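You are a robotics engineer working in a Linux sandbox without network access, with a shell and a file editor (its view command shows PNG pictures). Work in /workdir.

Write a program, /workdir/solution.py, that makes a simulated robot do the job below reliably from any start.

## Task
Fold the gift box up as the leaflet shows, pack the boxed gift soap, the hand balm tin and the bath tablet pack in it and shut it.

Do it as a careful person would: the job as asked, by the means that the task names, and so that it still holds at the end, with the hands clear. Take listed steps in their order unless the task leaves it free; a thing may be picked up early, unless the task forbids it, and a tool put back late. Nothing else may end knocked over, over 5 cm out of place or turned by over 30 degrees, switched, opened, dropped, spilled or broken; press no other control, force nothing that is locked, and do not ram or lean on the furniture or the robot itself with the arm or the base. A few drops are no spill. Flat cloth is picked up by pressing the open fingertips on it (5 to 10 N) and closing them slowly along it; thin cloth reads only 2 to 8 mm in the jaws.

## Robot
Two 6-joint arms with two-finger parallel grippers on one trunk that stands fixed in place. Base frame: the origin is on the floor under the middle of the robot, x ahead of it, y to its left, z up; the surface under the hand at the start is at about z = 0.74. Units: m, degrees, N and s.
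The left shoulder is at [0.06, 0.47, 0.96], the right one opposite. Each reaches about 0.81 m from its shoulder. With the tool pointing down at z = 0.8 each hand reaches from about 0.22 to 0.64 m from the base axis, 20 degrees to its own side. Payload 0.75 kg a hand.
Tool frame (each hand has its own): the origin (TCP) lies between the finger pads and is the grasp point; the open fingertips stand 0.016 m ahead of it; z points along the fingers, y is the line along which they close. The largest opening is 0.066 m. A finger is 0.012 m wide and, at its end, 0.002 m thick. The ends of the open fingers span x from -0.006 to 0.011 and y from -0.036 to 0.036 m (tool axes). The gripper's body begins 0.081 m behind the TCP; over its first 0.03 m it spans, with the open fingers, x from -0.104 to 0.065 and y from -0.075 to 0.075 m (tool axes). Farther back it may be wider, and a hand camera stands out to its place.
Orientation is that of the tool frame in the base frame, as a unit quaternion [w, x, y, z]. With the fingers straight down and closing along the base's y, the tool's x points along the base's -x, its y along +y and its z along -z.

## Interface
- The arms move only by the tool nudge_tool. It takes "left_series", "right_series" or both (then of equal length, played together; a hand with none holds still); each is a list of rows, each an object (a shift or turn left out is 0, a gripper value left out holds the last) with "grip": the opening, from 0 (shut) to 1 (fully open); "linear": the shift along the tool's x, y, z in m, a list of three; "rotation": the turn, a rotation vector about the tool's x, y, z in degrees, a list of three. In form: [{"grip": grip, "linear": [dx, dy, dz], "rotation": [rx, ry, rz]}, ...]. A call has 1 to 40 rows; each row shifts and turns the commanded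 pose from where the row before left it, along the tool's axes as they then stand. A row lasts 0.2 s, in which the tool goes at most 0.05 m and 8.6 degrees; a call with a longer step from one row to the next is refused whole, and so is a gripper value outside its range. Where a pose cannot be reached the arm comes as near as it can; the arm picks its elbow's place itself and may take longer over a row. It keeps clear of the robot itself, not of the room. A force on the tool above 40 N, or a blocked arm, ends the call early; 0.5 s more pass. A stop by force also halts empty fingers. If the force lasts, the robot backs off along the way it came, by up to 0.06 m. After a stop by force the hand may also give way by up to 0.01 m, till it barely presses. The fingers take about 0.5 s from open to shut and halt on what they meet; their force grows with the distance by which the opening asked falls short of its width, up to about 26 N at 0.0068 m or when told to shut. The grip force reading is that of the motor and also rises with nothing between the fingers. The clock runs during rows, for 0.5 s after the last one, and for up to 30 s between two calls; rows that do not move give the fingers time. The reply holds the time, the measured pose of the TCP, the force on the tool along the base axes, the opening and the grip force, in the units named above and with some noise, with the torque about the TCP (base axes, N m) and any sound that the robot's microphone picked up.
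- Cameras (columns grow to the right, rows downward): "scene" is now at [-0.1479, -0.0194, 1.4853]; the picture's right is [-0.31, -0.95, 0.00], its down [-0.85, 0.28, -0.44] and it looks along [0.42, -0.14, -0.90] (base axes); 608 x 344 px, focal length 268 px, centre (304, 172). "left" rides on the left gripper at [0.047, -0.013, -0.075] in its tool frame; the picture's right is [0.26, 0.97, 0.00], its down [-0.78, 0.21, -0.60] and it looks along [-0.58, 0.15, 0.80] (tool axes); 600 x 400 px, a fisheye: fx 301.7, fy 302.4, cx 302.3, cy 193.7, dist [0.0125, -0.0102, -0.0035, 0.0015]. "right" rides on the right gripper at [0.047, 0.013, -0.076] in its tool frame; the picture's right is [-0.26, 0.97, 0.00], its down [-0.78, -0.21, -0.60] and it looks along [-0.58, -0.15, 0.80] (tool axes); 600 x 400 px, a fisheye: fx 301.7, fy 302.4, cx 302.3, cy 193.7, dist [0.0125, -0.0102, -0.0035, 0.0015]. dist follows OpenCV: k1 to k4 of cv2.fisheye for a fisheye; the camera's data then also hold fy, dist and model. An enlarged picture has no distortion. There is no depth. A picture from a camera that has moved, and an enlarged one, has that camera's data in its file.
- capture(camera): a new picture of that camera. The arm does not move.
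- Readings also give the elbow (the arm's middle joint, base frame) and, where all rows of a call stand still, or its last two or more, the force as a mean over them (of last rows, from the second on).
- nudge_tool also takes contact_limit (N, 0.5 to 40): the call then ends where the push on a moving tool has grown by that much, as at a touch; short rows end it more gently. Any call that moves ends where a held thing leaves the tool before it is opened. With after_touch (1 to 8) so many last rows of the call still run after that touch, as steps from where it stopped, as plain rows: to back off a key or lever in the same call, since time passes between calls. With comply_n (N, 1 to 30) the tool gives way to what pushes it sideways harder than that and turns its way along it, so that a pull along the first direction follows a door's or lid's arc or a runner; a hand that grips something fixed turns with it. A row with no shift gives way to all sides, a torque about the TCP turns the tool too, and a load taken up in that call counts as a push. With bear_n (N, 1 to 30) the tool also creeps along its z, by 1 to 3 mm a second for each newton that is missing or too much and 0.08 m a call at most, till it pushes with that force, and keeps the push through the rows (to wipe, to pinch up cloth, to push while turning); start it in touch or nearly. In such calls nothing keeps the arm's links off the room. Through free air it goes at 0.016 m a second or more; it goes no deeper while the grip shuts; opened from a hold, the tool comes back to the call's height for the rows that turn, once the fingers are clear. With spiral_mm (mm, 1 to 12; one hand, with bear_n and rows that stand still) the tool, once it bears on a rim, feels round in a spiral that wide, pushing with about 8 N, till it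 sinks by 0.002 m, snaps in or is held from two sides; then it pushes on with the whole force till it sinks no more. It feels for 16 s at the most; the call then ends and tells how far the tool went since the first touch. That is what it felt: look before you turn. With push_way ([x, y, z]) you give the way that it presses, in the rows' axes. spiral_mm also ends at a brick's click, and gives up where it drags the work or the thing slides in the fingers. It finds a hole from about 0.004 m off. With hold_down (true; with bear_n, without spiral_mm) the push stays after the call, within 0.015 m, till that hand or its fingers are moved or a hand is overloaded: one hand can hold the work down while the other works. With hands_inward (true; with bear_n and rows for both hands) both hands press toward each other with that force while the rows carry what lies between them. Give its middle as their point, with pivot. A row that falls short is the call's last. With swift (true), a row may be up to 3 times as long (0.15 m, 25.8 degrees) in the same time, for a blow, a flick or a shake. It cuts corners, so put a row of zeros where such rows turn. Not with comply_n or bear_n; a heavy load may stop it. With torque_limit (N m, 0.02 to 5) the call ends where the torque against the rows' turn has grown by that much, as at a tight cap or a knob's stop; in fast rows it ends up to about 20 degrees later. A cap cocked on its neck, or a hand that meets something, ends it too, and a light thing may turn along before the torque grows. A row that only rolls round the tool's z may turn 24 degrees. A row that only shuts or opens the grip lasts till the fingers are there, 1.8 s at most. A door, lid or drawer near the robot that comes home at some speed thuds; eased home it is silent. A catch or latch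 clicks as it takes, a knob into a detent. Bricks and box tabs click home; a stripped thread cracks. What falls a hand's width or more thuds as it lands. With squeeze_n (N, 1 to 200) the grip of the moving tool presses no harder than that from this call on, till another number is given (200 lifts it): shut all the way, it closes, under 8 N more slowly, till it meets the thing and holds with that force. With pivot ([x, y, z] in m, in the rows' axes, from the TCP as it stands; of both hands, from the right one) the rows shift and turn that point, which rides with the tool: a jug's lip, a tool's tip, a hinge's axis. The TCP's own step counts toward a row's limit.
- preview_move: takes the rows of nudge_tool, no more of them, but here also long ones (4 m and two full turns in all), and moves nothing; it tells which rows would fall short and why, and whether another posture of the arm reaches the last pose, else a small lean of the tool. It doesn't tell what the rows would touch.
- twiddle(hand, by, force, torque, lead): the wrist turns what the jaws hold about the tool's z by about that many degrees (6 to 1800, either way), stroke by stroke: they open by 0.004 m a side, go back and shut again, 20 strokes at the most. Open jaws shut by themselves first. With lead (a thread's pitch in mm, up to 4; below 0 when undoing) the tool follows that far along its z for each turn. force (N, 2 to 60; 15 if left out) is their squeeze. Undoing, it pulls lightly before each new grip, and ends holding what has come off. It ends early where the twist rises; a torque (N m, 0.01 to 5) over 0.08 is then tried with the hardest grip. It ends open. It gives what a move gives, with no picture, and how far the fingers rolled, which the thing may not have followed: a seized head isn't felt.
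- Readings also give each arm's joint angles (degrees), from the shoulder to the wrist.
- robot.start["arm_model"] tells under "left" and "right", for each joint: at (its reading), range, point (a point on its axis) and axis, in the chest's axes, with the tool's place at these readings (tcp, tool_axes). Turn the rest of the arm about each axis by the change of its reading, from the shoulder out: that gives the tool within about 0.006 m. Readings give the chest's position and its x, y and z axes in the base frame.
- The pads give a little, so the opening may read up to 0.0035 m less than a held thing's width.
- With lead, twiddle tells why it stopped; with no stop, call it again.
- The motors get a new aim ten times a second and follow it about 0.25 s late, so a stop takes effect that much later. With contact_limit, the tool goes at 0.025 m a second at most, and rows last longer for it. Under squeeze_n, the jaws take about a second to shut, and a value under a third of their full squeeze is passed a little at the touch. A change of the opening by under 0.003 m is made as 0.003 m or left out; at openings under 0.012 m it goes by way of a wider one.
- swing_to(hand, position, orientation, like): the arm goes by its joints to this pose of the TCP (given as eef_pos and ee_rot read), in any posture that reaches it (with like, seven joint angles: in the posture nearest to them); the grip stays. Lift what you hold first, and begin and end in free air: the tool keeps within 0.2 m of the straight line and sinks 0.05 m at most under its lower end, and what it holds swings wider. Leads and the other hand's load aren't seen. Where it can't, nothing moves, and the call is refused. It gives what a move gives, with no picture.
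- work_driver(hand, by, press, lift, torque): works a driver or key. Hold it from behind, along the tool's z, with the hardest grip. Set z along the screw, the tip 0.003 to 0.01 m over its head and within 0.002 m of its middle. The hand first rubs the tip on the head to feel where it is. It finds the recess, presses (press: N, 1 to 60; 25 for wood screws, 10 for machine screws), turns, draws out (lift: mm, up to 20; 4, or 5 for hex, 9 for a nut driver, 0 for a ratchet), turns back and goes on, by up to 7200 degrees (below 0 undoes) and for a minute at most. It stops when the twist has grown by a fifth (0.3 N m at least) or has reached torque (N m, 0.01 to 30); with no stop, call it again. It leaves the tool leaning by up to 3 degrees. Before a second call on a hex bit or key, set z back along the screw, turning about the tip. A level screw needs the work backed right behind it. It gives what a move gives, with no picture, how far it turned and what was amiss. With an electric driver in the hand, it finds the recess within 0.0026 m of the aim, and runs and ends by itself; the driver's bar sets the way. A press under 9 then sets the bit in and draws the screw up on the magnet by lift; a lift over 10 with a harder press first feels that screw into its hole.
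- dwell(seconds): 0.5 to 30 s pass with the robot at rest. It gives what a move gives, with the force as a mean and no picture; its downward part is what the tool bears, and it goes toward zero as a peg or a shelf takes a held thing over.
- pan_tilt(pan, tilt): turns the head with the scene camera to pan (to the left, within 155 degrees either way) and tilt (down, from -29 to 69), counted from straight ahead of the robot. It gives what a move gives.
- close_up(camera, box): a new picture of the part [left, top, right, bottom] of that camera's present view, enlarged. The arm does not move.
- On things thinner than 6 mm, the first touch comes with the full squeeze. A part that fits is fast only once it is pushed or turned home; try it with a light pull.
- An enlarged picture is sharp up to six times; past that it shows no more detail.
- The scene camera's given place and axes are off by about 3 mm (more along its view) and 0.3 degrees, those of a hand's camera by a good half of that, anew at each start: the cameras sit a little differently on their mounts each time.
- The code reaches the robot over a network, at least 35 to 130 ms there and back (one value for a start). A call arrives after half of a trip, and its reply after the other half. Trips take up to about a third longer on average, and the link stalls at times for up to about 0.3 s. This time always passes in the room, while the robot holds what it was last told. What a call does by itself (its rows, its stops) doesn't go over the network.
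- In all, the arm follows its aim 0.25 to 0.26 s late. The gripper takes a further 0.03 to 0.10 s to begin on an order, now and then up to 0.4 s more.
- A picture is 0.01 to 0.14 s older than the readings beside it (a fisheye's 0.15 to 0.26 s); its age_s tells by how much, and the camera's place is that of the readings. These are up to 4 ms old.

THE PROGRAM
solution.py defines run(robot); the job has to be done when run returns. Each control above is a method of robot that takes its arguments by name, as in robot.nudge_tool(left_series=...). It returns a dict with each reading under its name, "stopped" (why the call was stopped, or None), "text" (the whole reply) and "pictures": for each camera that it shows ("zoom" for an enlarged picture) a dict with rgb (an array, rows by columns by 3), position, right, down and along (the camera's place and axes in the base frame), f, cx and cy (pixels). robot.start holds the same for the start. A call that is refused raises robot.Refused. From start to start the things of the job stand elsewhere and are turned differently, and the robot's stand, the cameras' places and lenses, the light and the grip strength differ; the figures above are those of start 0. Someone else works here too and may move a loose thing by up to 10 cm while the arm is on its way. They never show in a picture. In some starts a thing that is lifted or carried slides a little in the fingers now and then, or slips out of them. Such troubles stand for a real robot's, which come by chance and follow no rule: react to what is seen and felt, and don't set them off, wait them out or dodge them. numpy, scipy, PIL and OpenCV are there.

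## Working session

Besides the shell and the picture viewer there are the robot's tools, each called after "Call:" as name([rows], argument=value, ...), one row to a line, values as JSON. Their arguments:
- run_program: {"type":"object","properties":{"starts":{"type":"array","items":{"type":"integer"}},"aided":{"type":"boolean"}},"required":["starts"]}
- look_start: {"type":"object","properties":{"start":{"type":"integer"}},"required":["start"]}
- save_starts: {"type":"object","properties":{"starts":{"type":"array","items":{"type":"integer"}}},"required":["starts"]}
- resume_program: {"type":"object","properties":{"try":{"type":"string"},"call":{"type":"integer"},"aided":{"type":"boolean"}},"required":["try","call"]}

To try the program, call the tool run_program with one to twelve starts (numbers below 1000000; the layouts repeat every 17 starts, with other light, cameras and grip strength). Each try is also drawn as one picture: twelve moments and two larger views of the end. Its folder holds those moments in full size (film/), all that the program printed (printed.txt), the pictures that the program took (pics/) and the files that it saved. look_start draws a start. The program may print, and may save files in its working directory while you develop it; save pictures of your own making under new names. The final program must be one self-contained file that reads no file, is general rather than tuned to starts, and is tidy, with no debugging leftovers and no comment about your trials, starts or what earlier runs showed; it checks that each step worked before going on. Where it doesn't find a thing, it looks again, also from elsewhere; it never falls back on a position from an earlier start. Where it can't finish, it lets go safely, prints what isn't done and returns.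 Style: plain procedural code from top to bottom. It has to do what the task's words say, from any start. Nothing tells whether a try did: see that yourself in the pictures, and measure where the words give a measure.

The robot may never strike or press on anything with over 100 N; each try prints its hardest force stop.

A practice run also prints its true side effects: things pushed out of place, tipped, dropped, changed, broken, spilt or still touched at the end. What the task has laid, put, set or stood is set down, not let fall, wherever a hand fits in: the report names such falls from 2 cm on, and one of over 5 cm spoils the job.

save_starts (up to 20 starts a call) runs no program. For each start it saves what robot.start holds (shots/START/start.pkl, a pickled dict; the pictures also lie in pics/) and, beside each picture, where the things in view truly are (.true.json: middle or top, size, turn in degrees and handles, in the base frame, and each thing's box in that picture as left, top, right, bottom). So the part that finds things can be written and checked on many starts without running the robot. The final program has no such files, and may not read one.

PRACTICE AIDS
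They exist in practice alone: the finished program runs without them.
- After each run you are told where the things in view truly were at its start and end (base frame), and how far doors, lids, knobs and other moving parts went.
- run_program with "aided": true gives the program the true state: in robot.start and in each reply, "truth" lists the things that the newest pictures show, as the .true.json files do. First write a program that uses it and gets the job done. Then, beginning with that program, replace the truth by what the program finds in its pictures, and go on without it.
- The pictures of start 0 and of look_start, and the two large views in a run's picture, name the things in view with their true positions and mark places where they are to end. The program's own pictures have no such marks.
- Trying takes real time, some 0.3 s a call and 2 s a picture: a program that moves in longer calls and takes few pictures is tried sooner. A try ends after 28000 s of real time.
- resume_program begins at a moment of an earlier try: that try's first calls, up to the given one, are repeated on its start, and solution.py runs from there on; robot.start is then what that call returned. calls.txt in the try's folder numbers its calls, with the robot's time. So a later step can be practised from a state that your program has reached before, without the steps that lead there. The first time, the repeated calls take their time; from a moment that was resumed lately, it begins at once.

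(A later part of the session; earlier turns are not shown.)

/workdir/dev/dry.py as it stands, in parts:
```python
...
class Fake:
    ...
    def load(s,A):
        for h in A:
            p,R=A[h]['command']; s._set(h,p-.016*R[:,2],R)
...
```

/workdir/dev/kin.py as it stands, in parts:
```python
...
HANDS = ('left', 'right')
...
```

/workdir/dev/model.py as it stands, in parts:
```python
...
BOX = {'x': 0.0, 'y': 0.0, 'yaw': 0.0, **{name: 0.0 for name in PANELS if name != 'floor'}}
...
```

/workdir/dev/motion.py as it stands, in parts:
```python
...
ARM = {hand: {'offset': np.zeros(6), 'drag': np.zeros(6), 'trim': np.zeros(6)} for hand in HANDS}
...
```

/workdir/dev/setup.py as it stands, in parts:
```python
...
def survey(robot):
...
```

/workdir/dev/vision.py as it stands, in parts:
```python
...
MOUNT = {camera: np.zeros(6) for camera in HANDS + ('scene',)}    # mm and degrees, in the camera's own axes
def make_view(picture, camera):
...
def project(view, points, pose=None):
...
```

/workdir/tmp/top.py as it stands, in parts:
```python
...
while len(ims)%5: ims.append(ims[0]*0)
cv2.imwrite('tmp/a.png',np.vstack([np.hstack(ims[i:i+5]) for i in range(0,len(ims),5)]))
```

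Call:
run_program(starts=[0,1,2,3,4,5,6,7,8], aided=true)

```text
start 0: the program ran to its end; ended at 38 s after 33 calls; force stops 0; side effects: none; picture: runs/055_start0/film.png
truly, at the start (base frame, m): gift box middle [0.376, 0.085, 0.741], turned 24.0 degrees; boxed gift soap middle [0.491, -0.199, 0.751], turned -79.0 degrees; gift box inside top [0.376, 0.086, 0.743], turned 24.0 degrees; hand balm tin middle [0.28, -0.199, 0.75], turned 32.0 degrees; bath tablet pack middle [0.378, -0.204, 0.75], turned 92.0 degrees; gift box left side middle [0.273, 0.038, 0.741], turned to -0.0 degrees (shut 90.0, open 0.0); gift box back wall middle [0.332, 0.183, 0.741], turned to -0.0 degrees (shut 90.0, open 0.0); gift box left back ear middle [0.229, 0.137, 0.741], turned to 0.0 degrees (shut 90.0, open 0.0); gift box front wall middle [0.421, -0.014, 0.741], turned to -0.0 degrees (shut 90.0, open 0.0); gift box left front ear middle [0.317, -0.06, 0.741], turned to -0.0 degrees (shut 90.0, open 0.0); gift box right side middle [0.48, 0.131, 0.741], turned to -0.0 degrees (shut 90.0, open 0.0); gift box wall top middle [0.433, -0.041, 0.741], turned to -0.0 degrees (shut 90.0, open 0.0); gift box right back ear middle [0.435, 0.229, 0.741], turned to 0.0 degrees (shut 90.0, open 0.0); gift box inner wall middle [0.445, -0.068, 0.741], turned to -0.0 degrees (shut 90.0, open 0.0); gift box right front ear middle [0.523, 0.033, 0.741], turned to -0.0 degrees (shut 90.0, open 0.0); gift box lid middle [0.29, 0.277, 0.741], turned to 0.0 degrees (shut 90.0, open 0.0)
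truly, at the end (base frame, m): gift box middle [0.376, 0.085, 0.741], turned 24.0 degrees; boxed gift soap middle [0.491, -0.199, 0.751], turned -79.0 degrees; gift box inside top [0.376, 0.086, 0.743], turned 24.0 degrees; hand balm tin middle [0.28, -0.199, 0.75], turned 32.0 degrees; bath tablet pack middle [0.378, -0.204, 0.75], turned 92.0 degrees; gift box lid flap middle [0.25, 0.367, 0.741], turned to 0.0 degrees (shut 90.0, open 0.0); gift box right lid wing middle [0.382, 0.322, 0.741], turned to 0.0 degrees (shut 90.0, open 0.0); gift box lid middle [0.29, 0.277, 0.741], turned to 0.0 degrees (shut 90.0, open 0.0); gift box left lid wing middle [0.195, 0.239, 0.741], turned to 0.0 degrees (shut 90.0, open 0.0); gift box right back ear middle [0.435, 0.229, 0.741], turned to 0.0 degrees (shut 90.0, open 0.0); gift box back wall middle [0.332, 0.183, 0.741], turned to -0.0 degrees (shut 90.0, open 0.0); gift box left back ear middle [0.229, 0.137, 0.741], turned to 0.0 degrees (shut 90.0, open 0.0); gift box right side middle [0.48, 0.131, 0.741], turned to -0.0 degrees (shut 90.0, open 0.0)
truly, parts that move: gift box left side turns from 90 (shut) to 0 (open) degrees: -0 at the start, -0 to -0 on the way, -0 at the end; gift box back wall turns from 90 (shut) to 0 (open) degrees: -0 at the start, -0 to -0 on the way, -0 at the end; gift box left back ear turns from 90 (shut) to 0 (open) degrees: 0 at the start, 0 to 0 on the way, 0 at the end; gift box front wall turns from 90 (shut) to 0 (open) degrees: -0 at the start, -0 to -0 on the way, -0 at the end; gift box left front ear turns from 90 (shut) to 0 (open) degrees: -0 at the start, -0 to -0 on the way, -0 at the end; gift box right side turns from 90 (shut) to 0 (open) degrees: -0 at the start,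 -0 to -0 on the way, -0 at the end; gift box wall top turns from 90 (shut) to 0 (open) degrees: -0 at the start, -0 to -0 on the way, -0 at the end; gift box right back ear turns from 90 (shut) to 0 (open) degrees: 0 at the start, 0 to 0 on the way, 0 at the end

start 1: the program ran to its end; ended at 36 s after 33 calls; force stops 0; side effects: none; picture: runs/055_start1/film.png
truly, at the start (base frame, m): gift box middle [0.466, 0.253, 0.741], turned -2.0 degrees; boxed gift soap middle [0.305, 0.032, 0.751], turned -40.0 degrees; gift box inside top [0.466, 0.255, 0.743], turned -2.0 degrees; hand balm tin middle [0.484, -0.071, 0.75], turned 73.0 degrees; bath tablet pack middle [0.529, -0.213, 0.75], turned -110.0 degrees; gift box left side middle [0.353, 0.256, 0.741], turned to -0.0 degrees (shut 90.0, open 0.0); gift box left back ear middle [0.357, 0.364, 0.741], turned to 0.0 degrees (shut 90.0, open 0.0); gift box left front ear middle [0.35, 0.149, 0.741], turned to -0.0 degrees (shut 90.0, open 0.0); gift box back wall middle [0.47, 0.361, 0.741], turned to -0.0 degrees (shut 90.0, open 0.0); gift box front wall middle [0.463, 0.145, 0.741], turned to -0.0 degrees (shut 90.0, open 0.0); gift box wall top middle [0.462, 0.115, 0.741], turned to -0.0 degrees (shut 90.0, open 0.0); gift box left lid wing middle [0.371, 0.471, 0.741], turned to 0.0 degrees (shut 90.0, open 0.0); gift box inner wall middle [0.461, 0.085, 0.741], turned to -0.0 degrees (shut 90.0, open 0.0); gift box right side middle [0.579, 0.249, 0.741], turned to -0.0 degrees (shut 90.0, open 0.0); gift box lid middle [0.473, 0.464, 0.741], turned to 0.0 degrees (shut 90.0, open 0.0); gift box right back ear middle [0.582, 0.357, 0.741], turned to 0.0 degrees (shut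 90.0, open 0.0)
truly, at the end (base frame, m): gift box middle [0.466, 0.253, 0.741], turned -2.0 degrees; boxed gift soap middle [0.305, 0.032, 0.751], turned -40.0 degrees; gift box inside top [0.466, 0.255, 0.743], turned -2.0 degrees; hand balm tin middle [0.484, -0.071, 0.75], turned 73.0 degrees; bath tablet pack middle [0.529, -0.213, 0.75], turned -110.0 degrees; gift box left lid wing middle [0.371, 0.471, 0.741], turned to 0.0 degrees (shut 90.0, open 0.0); gift box left back ear middle [0.357, 0.364, 0.741], turned to 0.0 degrees (shut 90.0, open 0.0); gift box lid middle [0.473, 0.464, 0.741], turned to 0.0 degrees (shut 90.0, open 0.0); gift box back wall middle [0.47, 0.361, 0.741], turned to -0.0 degrees (shut 90.0, open 0.0); gift box left side middle [0.353, 0.256, 0.741], turned to -0.0 degrees (shut 90.0, open 0.0); gift box lid flap middle [0.476, 0.562, 0.741], turned to 0.0 degrees (shut 90.0, open 0.0); gift box right lid wing middle [0.575, 0.464, 0.741], turned to 0.0 degrees (shut 90.0, open 0.0); gift box right back ear middle [0.582, 0.357, 0.741], turned to 0.0 degrees (shut 90.0, open 0.0); gift box left front ear middle [0.35, 0.149, 0.741], turned to -0.0 degrees (shut 90.0, open 0.0); gift box front wall middle [0.463, 0.145, 0.741], turned to -0.0 degrees (shut 90.0, open 0.0); gift box right side middle [0.579, 0.249, 0.741], turned to -0.0 degrees (shut 90.0, open 0.0)
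truly, parts that move: gift box left side turns from 90 (shut) to 0 (open) degrees: -0 at the start, -0 to -0 on the way, -0 at the end; gift box left back ear turns from 90 (shut) to 0 (open) degrees: 0 at the start, 0 to 0 on the way, 0 at the end; gift box left front ear turns from 90 (shut) to 0 (open) degrees: -0 at the start, -0 to -0 on the way, -0 at the end; gift box back wall turns from 90 (shut) to 0 (open) degrees: -0 at the start, -0 to -0 on the way, -0 at the end; gift box front wall turns from 90 (shut) to 0 (open) degrees: -0 at the start, -0 to -0 on the way, -0 at the end; gift box wall top turns from 90 (shut) to 0 (open) degrees: -0 at the start, -0 to -0 on the way, -0 at the end; gift box left lid wing turns from 90 (shut) to 0 (open) degrees: 0 at the start, 0 to 0 on the way, 0 at the end; gift box inner wall turns from 90 (shut) to 0 (open) degrees: -0 at the start, -0 to -0 on the way, -0 at the end

start 2: the program ran to its end; ended at 37 s after 33 calls; force stops 0; side effects: none; picture: runs/055_start2/film.png
truly, at the start (base frame, m): gift box middle [0.354, 0.102, 0.741], turned 14.0 degrees; boxed gift soap middle [0.263, -0.189, 0.751], turned 111.0 degrees; gift box inside top [0.353, 0.104, 0.743], turned 14.0 degrees; hand balm tin middle [0.387, -0.298, 0.75], turned 64.0 degrees; bath tablet pack middle [0.572, -0.225, 0.75], turned 180.0 degrees; gift box back wall middle [0.327, 0.207, 0.741], turned to -0.0 degrees (shut 90.0, open 0.0); gift box left side middle [0.244, 0.074, 0.741], turned to -0.0 degrees (shut 90.0, open 0.0); gift box front wall middle [0.381, -0.003, 0.741], turned to -0.0 degrees (shut 90.0, open 0.0); gift box right side middle [0.463, 0.13, 0.741], turned to -0.0 degrees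 (shut 90.0, open 0.0); gift box left back ear middle [0.218, 0.178, 0.741], turned to 0.0 degrees (shut 90.0, open 0.0); gift box wall top middle [0.388, -0.032, 0.741], turned to -0.0 degrees (shut 90.0, open 0.0); gift box left front ear middle [0.271, -0.03, 0.741], turned to -0.0 degrees (shut 90.0, open 0.0); gift box right back ear middle [0.437, 0.234, 0.741], turned to 0.0 degrees (shut 90.0, open 0.0); gift box right front ear middle [0.49, 0.026, 0.741], turned to -0.0 degrees (shut 90.0, open 0.0); gift box inner wall middle [0.395, -0.06, 0.741], turned to -0.0 degrees (shut 90.0, open 0.0); gift box lid middle [0.301, 0.307, 0.741], turned to 0.0 degrees (shut 90.0, open 0.0)
truly, at the end (base frame, m): gift box middle [0.354, 0.102, 0.741], turned 14.0 degrees; boxed gift soap middle [0.263, -0.189, 0.751], turned 111.0 degrees; gift box inside top [0.353, 0.104, 0.743], turned 14.0 degrees; hand balm tin middle [0.387, -0.298, 0.75], turned 64.0 degrees; bath tablet pack middle [0.572, -0.225, 0.75], turned 180.0 degrees; gift box lid flap middle [0.277, 0.402, 0.741], turned to 0.0 degrees (shut 90.0, open 0.0); gift box lid middle [0.301, 0.307, 0.741], turned to 0.0 degrees (shut 90.0, open 0.0); gift box right lid wing middle [0.4, 0.335, 0.741], turned to 0.0 degrees (shut 90.0, open 0.0); gift box left lid wing middle [0.201, 0.285, 0.741], turned to 0.0 degrees (shut 90.0, open 0.0); gift box back wall middle [0.327, 0.207, 0.741], turned to -0.0 degrees (shut 90.0, open 0.0); gift box right back ear middle [0.437, 0.234, 0.741], turned to 0.0 degrees (shut 90.0, open 0.0); gift box left back ear middle [0.218, 0.178, 0.741], turned to 0.0 degrees (shut 90.0, open 0.0); gift box right side middle [0.463, 0.13, 0.741], turned to -0.0 degrees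 (shut 90.0, open 0.0)
truly, parts that move: gift box back wall turns from 90 (shut) to 0 (open) degrees: -0 at the start, -0 to -0 on the way, -0 at the end; gift box left side turns from 90 (shut) to 0 (open) degrees: -0 at the start, -0 to -0 on the way, -0 at the end; gift box front wall turns from 90 (shut) to 0 (open) degrees: -0 at the start, -0 to -0 on the way, -0 at the end; gift box right side turns from 90 (shut) to 0 (open) degrees: -0 at the start, -0 to -0 on the way, -0 at the end; gift box left back ear turns from 90 (shut) to 0 (open) degrees: 0 at the start, 0 to 0 on the way, 0 at the end; gift box wall top turns from 90 (shut) to 0 (open) degrees: -0 at the start, -0 to -0 on the way, -0 at the end; gift box left front ear turns from 90 (shut) to 0 (open) degrees: -0 at the start, -0 to -0 on the way, -0 at the end; gift box right back ear turns from 90 (shut) to 0 (open) degrees: 0 at the start, 0 to 0 on the way, 0 at the end

start 3: the program ran to its end; ended at 36 s after 33 calls; force stops 0; side effects: none; picture: runs/055_start3/film.png
truly, at the start (base frame, m): gift box middle [0.389, 0.151, 0.741], turned -1.0 degrees; boxed gift soap middle [0.328, -0.149, 0.751], turned -31.0 degrees; gift box inside top [0.389, 0.153, 0.743], turned -1.0 degrees; hand balm tin middle [0.611, -0.178, 0.75], turned 78.0 degrees; bath tablet pack middle [0.514, -0.096, 0.75], turned 101.0 degrees; gift box left side middle [0.276, 0.153, 0.741], turned to -0.0 degrees (shut 90.0, open 0.0); gift box inner wall middle [0.386, -0.017, 0.741], turned to -0.0 degrees (shut 90.0, open 0.0); gift box left back ear middle [0.279, 0.261, 0.741], turned to 0.0 degrees (shut 90.0, open 0.0); gift box left front ear middle [0.274, 0.046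, 0.741], turned to -0.0 degrees (shut 90.0, open 0.0); gift box back wall middle [0.392, 0.259, 0.741], turned to -0.0 degrees (shut 90.0, open 0.0); gift box front wall middle [0.387, 0.043, 0.741], turned to -0.0 degrees (shut 90.0, open 0.0); gift box wall top middle [0.386, 0.013, 0.741], turned to -0.0 degrees (shut 90.0, open 0.0); gift box right side middle [0.503, 0.148, 0.741], turned to -0.0 degrees (shut 90.0, open 0.0); gift box right back ear middle [0.505, 0.256, 0.741], turned to 0.0 degrees (shut 90.0, open 0.0); gift box right front ear middle [0.5, 0.041, 0.741], turned to -0.0 degrees (shut 90.0, open 0.0); gift box left lid wing middle [0.292, 0.368, 0.741], turned to 0.0 degrees (shut 90.0, open 0.0)
truly, at the end (base frame, m): gift box middle [0.389, 0.151, 0.741], turned -1.0 degrees; boxed gift soap middle [0.328, -0.149, 0.751], turned -31.0 degrees; gift box inside top [0.389, 0.153, 0.743], turned -1.0 degrees; hand balm tin middle [0.611, -0.178, 0.75], turned 78.0 degrees; bath tablet pack middle [0.514, -0.096, 0.75], turned 101.0 degrees; gift box left lid wing middle [0.292, 0.368, 0.741], turned to 0.0 degrees (shut 90.0, open 0.0); gift box lid flap middle [0.396, 0.461, 0.741], turned to 0.0 degrees (shut 90.0, open 0.0); gift box lid middle [0.394, 0.362, 0.741], turned to 0.0 degrees (shut 90.0, open 0.0); gift box left back ear middle [0.279, 0.261, 0.741], turned to 0.0 degrees (shut 90.0, open 0.0); gift box back wall middle [0.392, 0.259, 0.741], turned to -0.0 degrees (shut 90.0, open 0.0); gift box right lid wing middle [0.497, 0.363, 0.741], turned to 0.0 degrees (shut 90.0, open 0.0); gift box right back ear middle [0.505, 0.256, 0.741], turned to 0.0 degrees (shut 90.0, open 0.0); gift box left side middle [0.276, 0.153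, 0.741], turned to -0.0 degrees (shut 90.0, open 0.0); gift box right side middle [0.503, 0.148, 0.741], turned to -0.0 degrees (shut 90.0, open 0.0)
truly, parts that move: gift box left side turns from 90 (shut) to 0 (open) degrees: -0 at the start, -0 to -0 on the way, -0 at the end; gift box inner wall turns from 90 (shut) to 0 (open) degrees: -0 at the start, -0 to -0 on the way, -0 at the end; gift box left back ear turns from 90 (shut) to 0 (open) degrees: 0 at the start, 0 to 0 on the way, 0 at the end; gift box left front ear turns from 90 (shut) to 0 (open) degrees: -0 at the start, -0 to -0 on the way, -0 at the end; gift box back wall turns from 90 (shut) to 0 (open) degrees: -0 at the start, -0 to -0 on the way, -0 at the end; gift box front wall turns from 90 (shut) to 0 (open) degrees: -0 at the start, -0 to -0 on the way, -0 at the end; gift box wall top turns from 90 (shut) to 0 (open) degrees: -0 at the start, -0 to -0 on the way, -0 at the end; gift box right side turns from 90 (shut) to 0 (open) degrees: -0 at the start, -0 to -0 on the way, -0 at the end

start 4: the program ran to its end; ended at 35 s after 33 calls; force stops 0; side effects: none; picture: runs/055_start4/film.png
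truly, at the start (base frame, m): gift box middle [0.427, 0.158, 0.741], turned 24.0 degrees; boxed gift soap middle [0.305, -0.138, 0.751], turned 32.0 degrees; gift box inside top [0.426, 0.159, 0.743], turned 24.0 degrees; hand balm tin middle [0.549, -0.092, 0.75], turned -13.0 degrees; bath tablet pack middle [0.427, -0.269, 0.75], turned 9.0 degrees; gift box back wall middle [0.383, 0.256, 0.741], turned to -0.0 degrees (shut 90.0, open 0.0); gift box right side middle [0.53, 0.204, 0.741], turned to -0.0 degrees (shut 90.0, open 0.0); gift box right back ear middle [0.486, 0.302, 0.741], turned to 0.0 degrees (shut 90.0, open 0.0); gift box left side middle [0.324, 0.111, 0.741], turned to -0.0 degrees (shut 90.0, open 0.0); gift box left back ear middle [0.28, 0.209, 0.741], turned to 0.0 degrees (shut 90.0, open 0.0); gift box front wall middle [0.471, 0.059, 0.741], turned to -0.0 degrees (shut 90.0, open 0.0); gift box lid middle [0.341, 0.35, 0.741], turned to 0.0 degrees (shut 90.0, open 0.0); gift box left front ear middle [0.368, 0.013, 0.741], turned to -0.0 degrees (shut 90.0, open 0.0); gift box right front ear middle [0.574, 0.106, 0.741], turned to -0.0 degrees (shut 90.0, open 0.0); gift box wall top middle [0.484, 0.032, 0.741], turned to -0.0 degrees (shut 90.0, open 0.0); gift box right lid wing middle [0.433, 0.395, 0.741], turned to 0.0 degrees (shut 90.0, open 0.0)
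truly, at the end (base frame, m): gift box middle [0.427, 0.158, 0.741], turned 24.0 degrees; boxed gift soap middle [0.305, -0.138, 0.751], turned 32.0 degrees; gift box inside top [0.426, 0.159, 0.743], turned 24.0 degrees; hand balm tin middle [0.549, -0.092, 0.75], turned -13.0 degrees; bath tablet pack middle [0.427, -0.269, 0.75], turned 9.0 degrees; gift box lid flap middle [0.3, 0.44, 0.741], turned to 0.0 degrees (shut 90.0, open 0.0); gift box lid middle [0.341, 0.35, 0.741], turned to 0.0 degrees (shut 90.0, open 0.0); gift box left lid wing middle [0.246, 0.312, 0.741], turned to 0.0 degrees (shut 90.0, open 0.0); gift box right lid wing middle [0.433, 0.395, 0.741], turned to 0.0 degrees (shut 90.0, open 0.0); gift box back wall middle [0.383, 0.256, 0.741], turned to -0.0 degrees (shut 90.0, open 0.0); gift box left back ear middle [0.28, 0.209, 0.741], turned to 0.0 degrees (shut 90.0, open 0.0); gift box right back ear middle [0.486, 0.302, 0.741], turned to 0.0 degrees (shut 90.0, open 0.0); gift box left side middle [0.324, 0.111, 0.741], turned to -0.0 degrees (shut 90.0, open 0.0); gift box right side middle [0.53, 0.204, 0.741], turned to -0.0 degrees (shut 90.0, open 0.0)
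truly, parts that move: gift box back wall turns from 90 (shut) to 0 (open) degrees: -0 at the start, -0 to -0 on the way, -0 at the end; gift box right side turns from 90 (shut) to 0 (open) degrees: -0 at the start, -0 to -0 on the way, -0 at the end; gift box right back ear turns from 90 (shut) to 0 (open) degrees: 0 at the start, 0 to 0 on the way, 0 at the end; gift box left side turns from 90 (shut) to 0 (open) degrees: -0 at the start, -0 to -0 on the way, -0 at the end; gift box left back ear turns from 90 (shut) to 0 (open) degrees: 0 at the start, 0 to 0 on the way, 0 at the end; gift box front wall turns from 90 (shut) to 0 (open) degrees: -0 at the start, -0 to -0 on the way, -0 at the end; gift box lid turns from 90 (shut) to 0 (open) degrees: 0 at the start, 0 to 0 on the way, 0 at the end; gift box left front ear turns from 90 (shut) to 0 (open) degrees: -0 at the start, -0 to -0 on the way, -0 at the end

start 5: the program ran to its end; ended at 36 s after 33 calls; force stops 0; side effects: none; picture: runs/055_start5/film.png
truly, at the start (base frame, m): gift box middle [0.288, 0.135, 0.741], turned 2.0 degrees; boxed gift soap middle [0.311, -0.141, 0.751], turned 177.0 degrees; gift box inside top [0.288, 0.137, 0.743], turned 2.0 degrees; hand balm tin middle [0.437, -0.065, 0.75], turned -41.0 degrees; bath tablet pack middle [0.535, -0.107, 0.75], turned -155.0 degrees; gift box inner wall middle [0.293, -0.032, 0.741], turned to -0.0 degrees (shut 90.0, open 0.0); gift box wall top middle [0.292, -0.003, 0.741], turned to -0.0 degrees (shut 90.0, open 0.0); gift box front wall middle [0.291, 0.027, 0.741], turned to -0.0 degrees (shut 90.0, open 0.0); gift box right front ear middle [0.404, 0.031, 0.741], turned to -0.0 degrees (shut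 90.0, open 0.0); gift box back wall middle [0.285, 0.243, 0.741], turned to -0.0 degrees (shut 90.0, open 0.0); gift box right side middle [0.401, 0.139, 0.741], turned to -0.0 degrees (shut 90.0, open 0.0); gift box right back ear middle [0.398, 0.246, 0.741], turned to 0.0 degrees (shut 90.0, open 0.0); gift box left front ear middle [0.178, 0.024, 0.741], turned to -0.0 degrees (shut 90.0, open 0.0); gift box left side middle [0.175, 0.132, 0.741], turned to -0.0 degrees (shut 90.0, open 0.0); gift box left back ear middle [0.172, 0.239, 0.741], turned to 0.0 degrees (shut 90.0, open 0.0); gift box lid middle [0.282, 0.346, 0.741], turned to 0.0 degrees (shut 90.0, open 0.0)
truly, at the end (base frame, m): gift box middle [0.288, 0.135, 0.741], turned 2.0 degrees; boxed gift soap middle [0.311, -0.141, 0.751], turned 177.0 degrees; gift box inside top [0.288, 0.137, 0.743], turned 2.0 degrees; hand balm tin middle [0.437, -0.065, 0.75], turned -41.0 degrees; bath tablet pack middle [0.535, -0.107, 0.75], turned -155.0 degrees; gift box lid flap middle [0.279, 0.445, 0.741], turned to 0.0 degrees (shut 90.0, open 0.0); gift box lid middle [0.282, 0.346, 0.741], turned to 0.0 degrees (shut 90.0, open 0.0); gift box right lid wing middle [0.384, 0.353, 0.741], turned to 0.0 degrees (shut 90.0, open 0.0); gift box left lid wing middle [0.179, 0.347, 0.741], turned to 0.0 degrees (shut 90.0, open 0.0); gift box back wall middle [0.285, 0.243, 0.741], turned to -0.0 degrees (shut 90.0, open 0.0); gift box right back ear middle [0.398, 0.246, 0.741], turned to 0.0 degrees (shut 90.0, open 0.0); gift box left back ear middle [0.172, 0.239, 0.741], turned to 0.0 degrees (shut 90.0, open 0.0); gift box right side middle [0.401, 0.139, 0.741], turned to -0.0 degrees (shut 90.0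, open 0.0); gift box left side middle [0.175, 0.132, 0.741], turned to -0.0 degrees (shut 90.0, open 0.0); leaflet middle [0.634, 0.259, 0.873], turned -73.0 degrees
truly, parts that move: gift box inner wall turns from 90 (shut) to 0 (open) degrees: -0 at the start, -0 to -0 on the way, -0 at the end; gift box wall top turns from 90 (shut) to 0 (open) degrees: -0 at the start, -0 to -0 on the way, -0 at the end; gift box front wall turns from 90 (shut) to 0 (open) degrees: -0 at the start, -0 to -0 on the way, -0 at the end; gift box right front ear turns from 90 (shut) to 0 (open) degrees: -0 at the start, -0 to -0 on the way, -0 at the end; gift box back wall turns from 90 (shut) to 0 (open) degrees: -0 at the start, -0 to -0 on the way, -0 at the end; gift box right side turns from 90 (shut) to 0 (open) degrees: -0 at the start, -0 to -0 on the way, -0 at the end; gift box right back ear turns from 90 (shut) to 0 (open) degrees: 0 at the start, 0 to 0 on the way, 0 at the end; gift box left front ear turns from 90 (shut) to 0 (open) degrees: -0 at the start, -0 to -0 on the way, -0 at the end

start 6: the program ran to its end; ended at 36 s after 33 calls; force stops 0; side effects: none; picture: runs/055_start6/film.png
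truly, at the start (base frame, m): gift box middle [0.37, 0.148, 0.741], turned -17.0 degrees; boxed gift soap middle [0.508, -0.176, 0.751], turned 136.0 degrees; gift box inside top [0.371, 0.15, 0.743], turned -17.0 degrees; hand balm tin middle [0.544, 0.026, 0.75], turned 80.0 degrees; bath tablet pack middle [0.398, -0.21, 0.75], turned 55.0 degrees; gift box left side middle [0.262, 0.181, 0.741], turned to -0.0 degrees (shut 90.0, open 0.0); gift box front wall middle [0.339, 0.045, 0.741], turned to -0.0 degrees (shut 90.0, open 0.0); gift box left front ear middle [0.231, 0.078, 0.741], turned to -0.0 degrees (shut 90.0, open 0.0); gift box inner wall middle [0.321, -0.012, 0.741], turned to -0.0 degrees (shut 90.0, open 0.0); gift box wall top middle [0.33, 0.016, 0.741], turned to -0.0 degrees (shut 90.0, open 0.0); gift box back wall middle [0.402, 0.252, 0.741], turned to -0.0 degrees (shut 90.0, open 0.0); gift box left back ear middle [0.294, 0.284, 0.741], turned to 0.0 degrees (shut 90.0, open 0.0); gift box right side middle [0.479, 0.115, 0.741], turned to -0.0 degrees (shut 90.0, open 0.0); gift box right front ear middle [0.447, 0.012, 0.741], turned to -0.0 degrees (shut 90.0, open 0.0); gift box right back ear middle [0.51, 0.218, 0.741], turned to 0.0 degrees (shut 90.0, open 0.0); gift box lid middle [0.432, 0.35, 0.741], turned to 0.0 degrees (shut 90.0, open 0.0)
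truly, at the end (base frame, m): gift box middle [0.37, 0.148, 0.741], turned -17.0 degrees; boxed gift soap middle [0.508, -0.176, 0.751], turned 136.0 degrees; gift box inside top [0.371, 0.15, 0.743], turned -17.0 degrees; hand balm tin middle [0.544, 0.026, 0.75], turned 80.0 degrees; bath tablet pack middle [0.398, -0.21, 0.75], turned 55.0 degrees; gift box left lid wing middle [0.335, 0.383, 0.741], turned to 0.0 degrees (shut 90.0, open 0.0); gift box left back ear middle [0.294, 0.284, 0.741], turned to 0.0 degrees (shut 90.0, open 0.0); gift box lid flap middle [0.461, 0.444, 0.741], turned to 0.0 degrees (shut 90.0, open 0.0); gift box lid middle [0.432, 0.35, 0.741], turned to 0.0 degrees (shut 90.0, open 0.0); gift box back wall middle [0.402, 0.252, 0.741], turned to -0.0 degrees (shut 90.0, open 0.0); gift box right lid wing middle [0.531, 0.323, 0.741], turned to 0.0 degrees (shut 90.0, open 0.0); gift box left side middle [0.262, 0.181, 0.741], turned to -0.0 degrees (shut 90.0, open 0.0); gift box right back ear middle [0.51, 0.218, 0.741], turned to 0.0 degrees (shut 90.0, open 0.0)
truly, parts that move: gift box left side turns from 90 (shut) to 0 (open) degrees: -0 at the start, -0 to -0 on the way, -0 at the end; gift box front wall turns from 90 (shut) to 0 (open) degrees: -0 at the start, -0 to -0 on the way, -0 at the end; gift box left front ear turns from 90 (shut) to 0 (open) degrees: -0 at the start, -0 to -0 on the way, -0 at the end; gift box inner wall turns from 90 (shut) to 0 (open) degrees: -0 at the start, -0 to -0 on the way, -0 at the end; gift box wall top turns from 90 (shut) to 0 (open) degrees: -0 at the start, -0 to -0 on the way, -0 at the end; gift box back wall turns from 90 (shut) to 0 (open) degrees: -0 at the start, -0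 to -0 on the way, -0 at the end; gift box left back ear turns from 90 (shut) to 0 (open) degrees: 0 at the start, 0 to 0 on the way, 0 at the end; gift box right side turns from 90 (shut) to 0 (open) degrees: -0 at the start, -0 to -0 on the way, -0 at the end

start 7: the program ran to its end; ended at 36 s after 33 calls; force stops 0; side effects: none; picture: runs/055_start7/film.png
truly, at the start (base frame, m): gift box middle [0.336, 0.16, 0.741], turned -8.0 degrees; boxed gift soap middle [0.311, -0.268, 0.751], turned -115.0 degrees; gift box inside top [0.336, 0.162, 0.743], turned -8.0 degrees; hand balm tin middle [0.322, -0.125, 0.75], turned 97.0 degrees; bath tablet pack middle [0.397, -0.135, 0.75], turned 84.0 degrees; gift box right side middle [0.448, 0.145, 0.741], turned to -0.0 degrees (shut 90.0, open 0.0); gift box front wall middle [0.321, 0.053, 0.741], turned to -0.0 degrees (shut 90.0, open 0.0); gift box right front ear middle [0.433, 0.038, 0.741], turned to -0.0 degrees (shut 90.0, open 0.0); gift box back wall middle [0.351, 0.267, 0.741], turned to -0.0 degrees (shut 90.0, open 0.0); gift box right back ear middle [0.462, 0.251, 0.741], turned to 0.0 degrees (shut 90.0, open 0.0); leaflet middle [0.601, 0.233, 0.873], turned -89.0 degrees; gift box wall top middle [0.317, 0.023, 0.741], turned to -0.0 degrees (shut 90.0, open 0.0); gift box left side middle [0.224, 0.176, 0.741], turned to -0.0 degrees (shut 90.0, open 0.0); gift box inner wall middle [0.312, -0.006, 0.741], turned to -0.0 degrees (shut 90.0, open 0.0); gift box left front ear middle [0.209, 0.069, 0.741], turned to -0.0 degrees (shut 90.0, open 0.0); gift box left back ear middle [0.239, 0.282, 0.741], turned to 0.0 degrees (shut 90.0, open 0.0)
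truly, at the end (base frame, m): gift box middle [0.336, 0.16, 0.741], turned -8.0 degrees; boxed gift soap middle [0.311, -0.268, 0.751], turned -115.0 degrees; gift box inside top [0.336, 0.162, 0.743], turned -8.0 degrees; hand balm tin middle [0.322, -0.125, 0.75], turned 97.0 degrees; bath tablet pack middle [0.397, -0.135, 0.75], turned 84.0 degrees; gift box left lid wing middle [0.264, 0.387, 0.741], turned to 0.0 degrees (shut 90.0, open 0.0); gift box lid flap middle [0.379, 0.467, 0.741], turned to 0.0 degrees (shut 90.0, open 0.0); gift box lid middle [0.365, 0.369, 0.741], turned to 0.0 degrees (shut 90.0, open 0.0); gift box left back ear middle [0.239, 0.282, 0.741], turned to 0.0 degrees (shut 90.0, open 0.0); gift box back wall middle [0.351, 0.267, 0.741], turned to -0.0 degrees (shut 90.0, open 0.0); gift box right lid wing middle [0.467, 0.359, 0.741], turned to 0.0 degrees (shut 90.0, open 0.0); gift box right back ear middle [0.462, 0.251, 0.741], turned to 0.0 degrees (shut 90.0, open 0.0); gift box left side middle [0.224, 0.176, 0.741], turned to -0.0 degrees (shut 90.0, open 0.0); leaflet middle [0.601, 0.233, 0.873], turned -89.0 degrees; gift box right side middle [0.448, 0.145, 0.741], turned to -0.0 degrees (shut 90.0, open 0.0)
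truly, parts that move: gift box right side turns from 90 (shut) to 0 (open) degrees: -0 at the start, -0 to -0 on the way, -0 at the end; gift box front wall turns from 90 (shut) to 0 (open) degrees: -0 at the start, -0 to -0 on the way, -0 at the end; gift box right front ear turns from 90 (shut) to 0 (open) degrees: -0 at the start, -0 to -0 on the way, -0 at the end; gift box back wall turns from 90 (shut) to 0 (open) degrees: -0 at the start, -0 to -0 on the way, -0 at the end; gift box right back ear turns from 90 (shut) to 0 (open) degrees: 0 at the start, 0 to 0 on the way, 0 at the end; gift box wall top turns from 90 (shut) to 0 (open) degrees: -0 at the start, -0 to -0 on the way, -0 at the end; gift box left side turns from 90 (shut) to 0 (open) degrees: -0 at the start, -0 to -0 on the way, -0 at the end; gift box inner wall turns from 90 (shut) to 0 (open) degrees: -0 at the start, -0 to -0 on the way, -0 at the end

start 8: the program ran to its end; ended at 36 s after 33 calls; force stops 0; side effects: none; picture: runs/055_start8/film.png
truly, at the start (base frame, m): gift box middle [0.41, 0.122, 0.741], turned -14.0 degrees; boxed gift soap middle [0.356, -0.182, 0.751], turned -155.0 degrees; gift box inside top [0.41, 0.124, 0.743], turned -14.0 degrees; hand balm tin middle [0.338, -0.267, 0.75], turned -72.0 degrees; bath tablet pack middle [0.533, -0.154, 0.75], turned -1.0 degrees; gift box left side middle [0.3, 0.149, 0.741], turned to -0.0 degrees (shut 90.0, open 0.0); gift box left front ear middle [0.275, 0.044, 0.741], turned to -0.0 degrees (shut 90.0, open 0.0); gift box front wall middle [0.384, 0.017, 0.741], turned to -0.0 degrees (shut 90.0, open 0.0); gift box left back ear middle [0.325, 0.253, 0.741], turned to 0.0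 degrees (shut 90.0, open 0.0); gift box back wall middle [0.435, 0.227, 0.741], turned to -0.0 degrees (shut 90.0, open 0.0); gift box wall top middle [0.377, -0.012, 0.741], turned to -0.0 degrees (shut 90.0, open 0.0); gift box inner wall middle [0.37, -0.041, 0.741], turned to -0.0 degrees (shut 90.0, open 0.0); gift box right side middle [0.52, 0.095, 0.741], turned to -0.0 degrees (shut 90.0, open 0.0); gift box right front ear middle [0.494, -0.009, 0.741], turned to -0.0 degrees (shut 90.0, open 0.0); gift box right back ear middle [0.545, 0.2, 0.741], turned to 0.0 degrees (shut 90.0, open 0.0); gift box left lid wing middle [0.361, 0.355, 0.741], turned to 0.0 degrees (shut 90.0, open 0.0)
truly, at the end (base frame, m): gift box middle [0.41, 0.122, 0.741], turned -14.0 degrees; boxed gift soap middle [0.356, -0.182, 0.751], turned -155.0 degrees; gift box inside top [0.41, 0.124, 0.743], turned -14.0 degrees; hand balm tin middle [0.338, -0.267, 0.75], turned -72.0 degrees; bath tablet pack middle [0.533, -0.154, 0.75], turned -1.0 degrees; gift box left lid wing middle [0.361, 0.355, 0.741], turned to 0.0 degrees (shut 90.0, open 0.0); gift box lid flap middle [0.483, 0.423, 0.741], turned to 0.0 degrees (shut 90.0, open 0.0); gift box left back ear middle [0.325, 0.253, 0.741], turned to 0.0 degrees (shut 90.0, open 0.0); gift box lid middle [0.46, 0.327, 0.741], turned to 0.0 degrees (shut 90.0, open 0.0); gift box back wall middle [0.435, 0.227, 0.741], turned to -0.0 degrees (shut 90.0, open 0.0); gift box left side middle [0.3, 0.149, 0.741], turned to -0.0 degrees (shut 90.0, open 0.0); gift box right lid wing middle [0.56, 0.307, 0.741], turned to 0.0 degrees (shut 90.0, open 0.0); gift box right back ear middle [0.545, 0.2, 0.741], turned to 0.0 degrees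 (shut 90.0, open 0.0)
truly, parts that move: gift box left side turns from 90 (shut) to 0 (open) degrees: -0 at the start, -0 to -0 on the way, -0 at the end; gift box left front ear turns from 90 (shut) to 0 (open) degrees: -0 at the start, -0 to -0 on the way, -0 at the end; gift box front wall turns from 90 (shut) to 0 (open) degrees: -0 at the start, -0 to -0 on the way, -0 at the end; gift box left back ear turns from 90 (shut) to 0 (open) degrees: 0 at the start, 0 to 0 on the way, 0 at the end; gift box back wall turns from 90 (shut) to 0 (open) degrees: -0 at the start, -0 to -0 on the way, -0 at the end; gift box wall top turns from 90 (shut) to 0 (open) degrees: -0 at the start, -0 to -0 on the way, -0 at the end; gift box inner wall turns from 90 (shut) to 0 (open) degrees: -0 at the start, -0 to -0 on the way, -0 at the end; gift box right side turns from 90 (shut) to 0 (open) degrees: -0 at the start, -0 to -0 on the way, -0 at the end
```

```bash
cd /workdir && for s in 0 1 2 3 4 5 6 7 8; do echo "s$s $(head -1 runs/055_start$s/out.txt) $(sed -n 2,3p runs/055_start$s/out.txt | cut -d']' -f1 | tr '\n' ' ')"; done
cat > dev/lib.py <<'E'
import os,pickle,sys
os.environ['DRY']='1'
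_parts=['kin','motion','model','vision','setup']+[p for p in ('track','things') if os.path.exists('/workdir/dev/%s.py'%p)]
for _p in _parts: exec(compile(open('/workdir/dev/%s.py'%_p).read(),_p,'exec'))
def unslim(v):
    q=v['q']; cam=v['camera']
    if cam in HANDS: ARM[cam]['q']=q
    return make_view(v,cam)
def load_survey(path):
    d=pickle.load(open(path,'rb'))
    for h in HANDS: ARM[h].update(d['ARM'][h])
    BOX.update(d['BOX']); MOUNT.update(d['MOUNT']); return d
E
python3 - <<'P'
exec(open('dev/lib.py').read())
ims=[]
for s in (5,7,1,6,0,8):
    d=load_survey('runs/055_start%d/survey.pkl'%s); v=unslim(d['scene'])
    X,Y=np.meshgrid(np.arange(.9,.05,-.0025),np.arange(.75,-.6,-.0025),indexing='ij')
    px=project(v,np.dstack([X,Y,X*0+.74]))
    im=cv2.remap(v['rgb'],px[...,0].astype('f4'),px[...,1].astype('f4'),cv2.INTER_LINEAR)[...,::-1].copy()
    for x in np.arange(.1,.9,.1): r=int((.9-x)/.0025); im[r,::4]=255; cv2.putText(im,'%.1f'%x,(0,r),0,.35,(0,255,255))
    for y in np.arange(-.5,.8,.1): c=int((.75-y)/.0025); im[::4,c]=255; cv2.putText(im,'%.1f'%y,(c,10),0,.3,(0,255,255))
    cv2.putText(im,str(s),(20,40),0,1,(0,0,255),2); ims.append(im)
cv2.imwrite('tmp/a.png',np.vstack([np.hstack(ims[:3]),np.hstack(ims[3:])]))
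P
```

```text
s0 [185, 131, 83, 109, 111, 136, 127, 146, 129] [np.float64(0.3767), np.float64(0.0821), np.float64(23.6735)] [ 0.4  0.1 24. ] left [-0.2 -0.2  0.3  2.4 -1.6 -0.9 right [-0.9  0.  -0.3  1.2  2.  -4.4 
s1 [242, 126, 144, 130, 150, 179, 180, 174, 168] [np.float64(0.4629), np.float64(0.2523), np.float64(-1.9166)] [ 0.5  0.3 -2. ] left [ 0.6  0.2 -0.3 -1.3  1.3 -0.8 right [-0.3  0.  -0.1  0.4  1.5 -1.6 
s2 [175, 116, 72, 123, 97, 126, 124, 134, 127] [np.float64(0.3563), np.float64(0.1027), np.float64(14.4884)] [ 0.4  0.1 14. ] left [ 0.   0.7 -0.7 -0.1  0.2  0.1 right [ 0.6  0.   0.2 -1.3 -1.9 -2.1 
s3 [241, 130, 114, 140, 101, 163, 120, 159, 150] [np.float64(0.3818), np.float64(0.1531), np.float64(-0.7006)] [ 0.4  0.2 -1. ] left [-0.9  0.2 -0.1  1.3  3.3 -3.5 right [ 0.6 -0.1  0.4 -0.4  0.1  3.2 
s4 [223, 132, 115, 126, 110, 142, 121, 126, 134] [np.float64(0.4267), np.float64(0.161), np.float64(24.0093)] [ 0.4  0.2 24. ] left [ 1.1  0.5 -0.4 -3.9  0.5 -0.1 right [-1.2  0.3 -0.2  3.2  0.7 -0.8 
s5 [141, 86, 61, 104, 88, 101, 120, 104, 120] [np.float64(0.2814), np.float64(0.1399), np.float64(2.017)] [0.3 0.1 2. ] left [-0.8  0.5 -0.6 -0.3  4.1 -2.9 right [ 1.1 -0.1  0.2 -0.6 -1.3  0.6 
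s6 [226, 126, 101, 116, 82, 146, 117, 142, 148] [np.float64(0.3734), np.float64(0.1479), np.float64(-17.4513)] [  0.4   0.1 -17. ] left [ 1.1  0.5 -0.5 -3.2 -0.8  1.7 right [ 0.5  0.5 -0.6 -2.   0.1 -0.1 
s7 [190, 96, 75, 120, 79, 124, 117, 120, 124] [np.float64(0.338), np.float64(0.1591), np.float64(-8.2446)] [ 0.3  0.2 -8. ] left [-0.5  0.2 -0.1  1.5 -1.   0.1 right [ 0.7 -0.4  0.6 -1.5 -1.2  3.4 
s8 [242, 133, 119, 125, 129, 166, 129, 164, 137] [np.float64(0.4091), np.float64(0.1196), np.float64(-13.7687)] [  0.4   0.1 -14. ] left [ 0.7  0.  -0.1 -0.8 -0.1  2.3 right [ 0.9  0.5 -0.5 -3.5  1.1  2.4 
```

View /workdir/tmp/a.png

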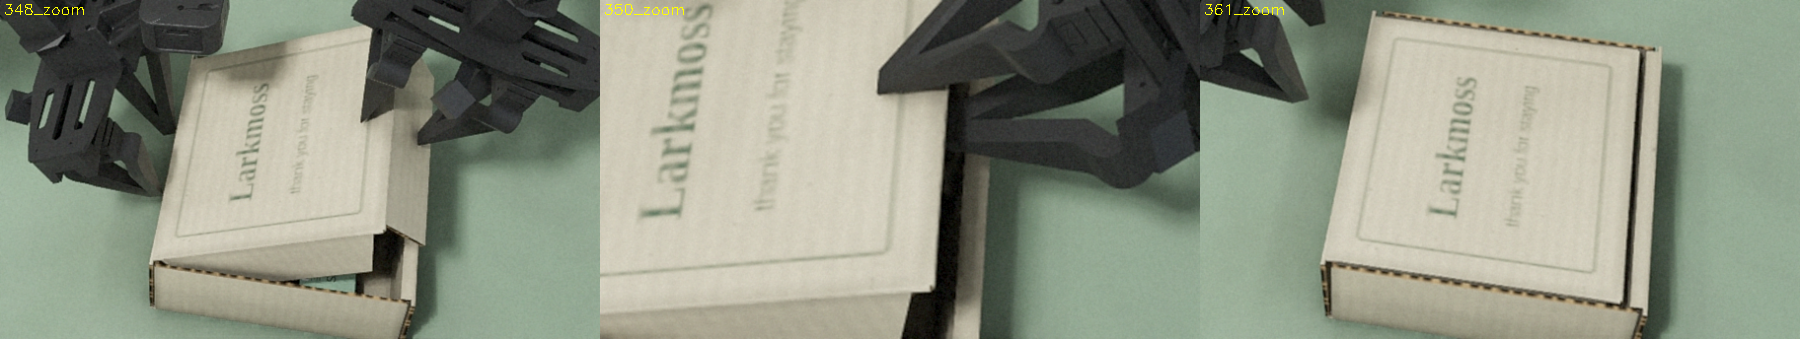

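```bash
cd /workdir && python3 - <<'P'
exec(open('dev/lib.py').read())
import json,glob
rows=[]
for s in range(9):
    d=load_survey('runs/055_start%d/survey.pkl'%s); v=unslim(d['items'])
    T=json.load(open(glob.glob('shots/%d/pics/*scene.true.json'%s)[0]))['things']
    col=[]
    for n in ('soap','tin','pack'):
        t=[x for x in T if x['name'].endswith(n)][0]
        X,Y=np.meshgrid(t['centre'][0]-np.arange(-.06,.06,.0007),t['centre'][1]-np.arange(-.06,.06,.0007),indexing='ij')
        px=project(v,np.dstack([X,Y,X*0+.761]))
        col.append(cv2.remap(v['rgb'],px[...,0].astype('f4'),px[...,1].astype('f4'),cv2.INTER_LINEAR)[...,::-1])
    rows.append(np.vstack(col))
print(v['rgb'].shape,v['f'])
cv2.imwrite('tmp/a.png',np.hstack(rows))
T=json.load(open(glob.glob('shots/7/pics/*scene.true.json')[0]))['things']
print([x for x in T if x['name']=='leaflet'])
P
```

```text
(344, 608, 3) 688.3
[{'name': 'leaflet', 'centre': [0.601, 0.233, 0.873], 'size': [0.42, 0.193, 0.265], 'yaw': -89.0, 'tilt': 0, 'foot_top_z': [0.74, 1.005], 'box': [190, 61, 308, 143]}]
```

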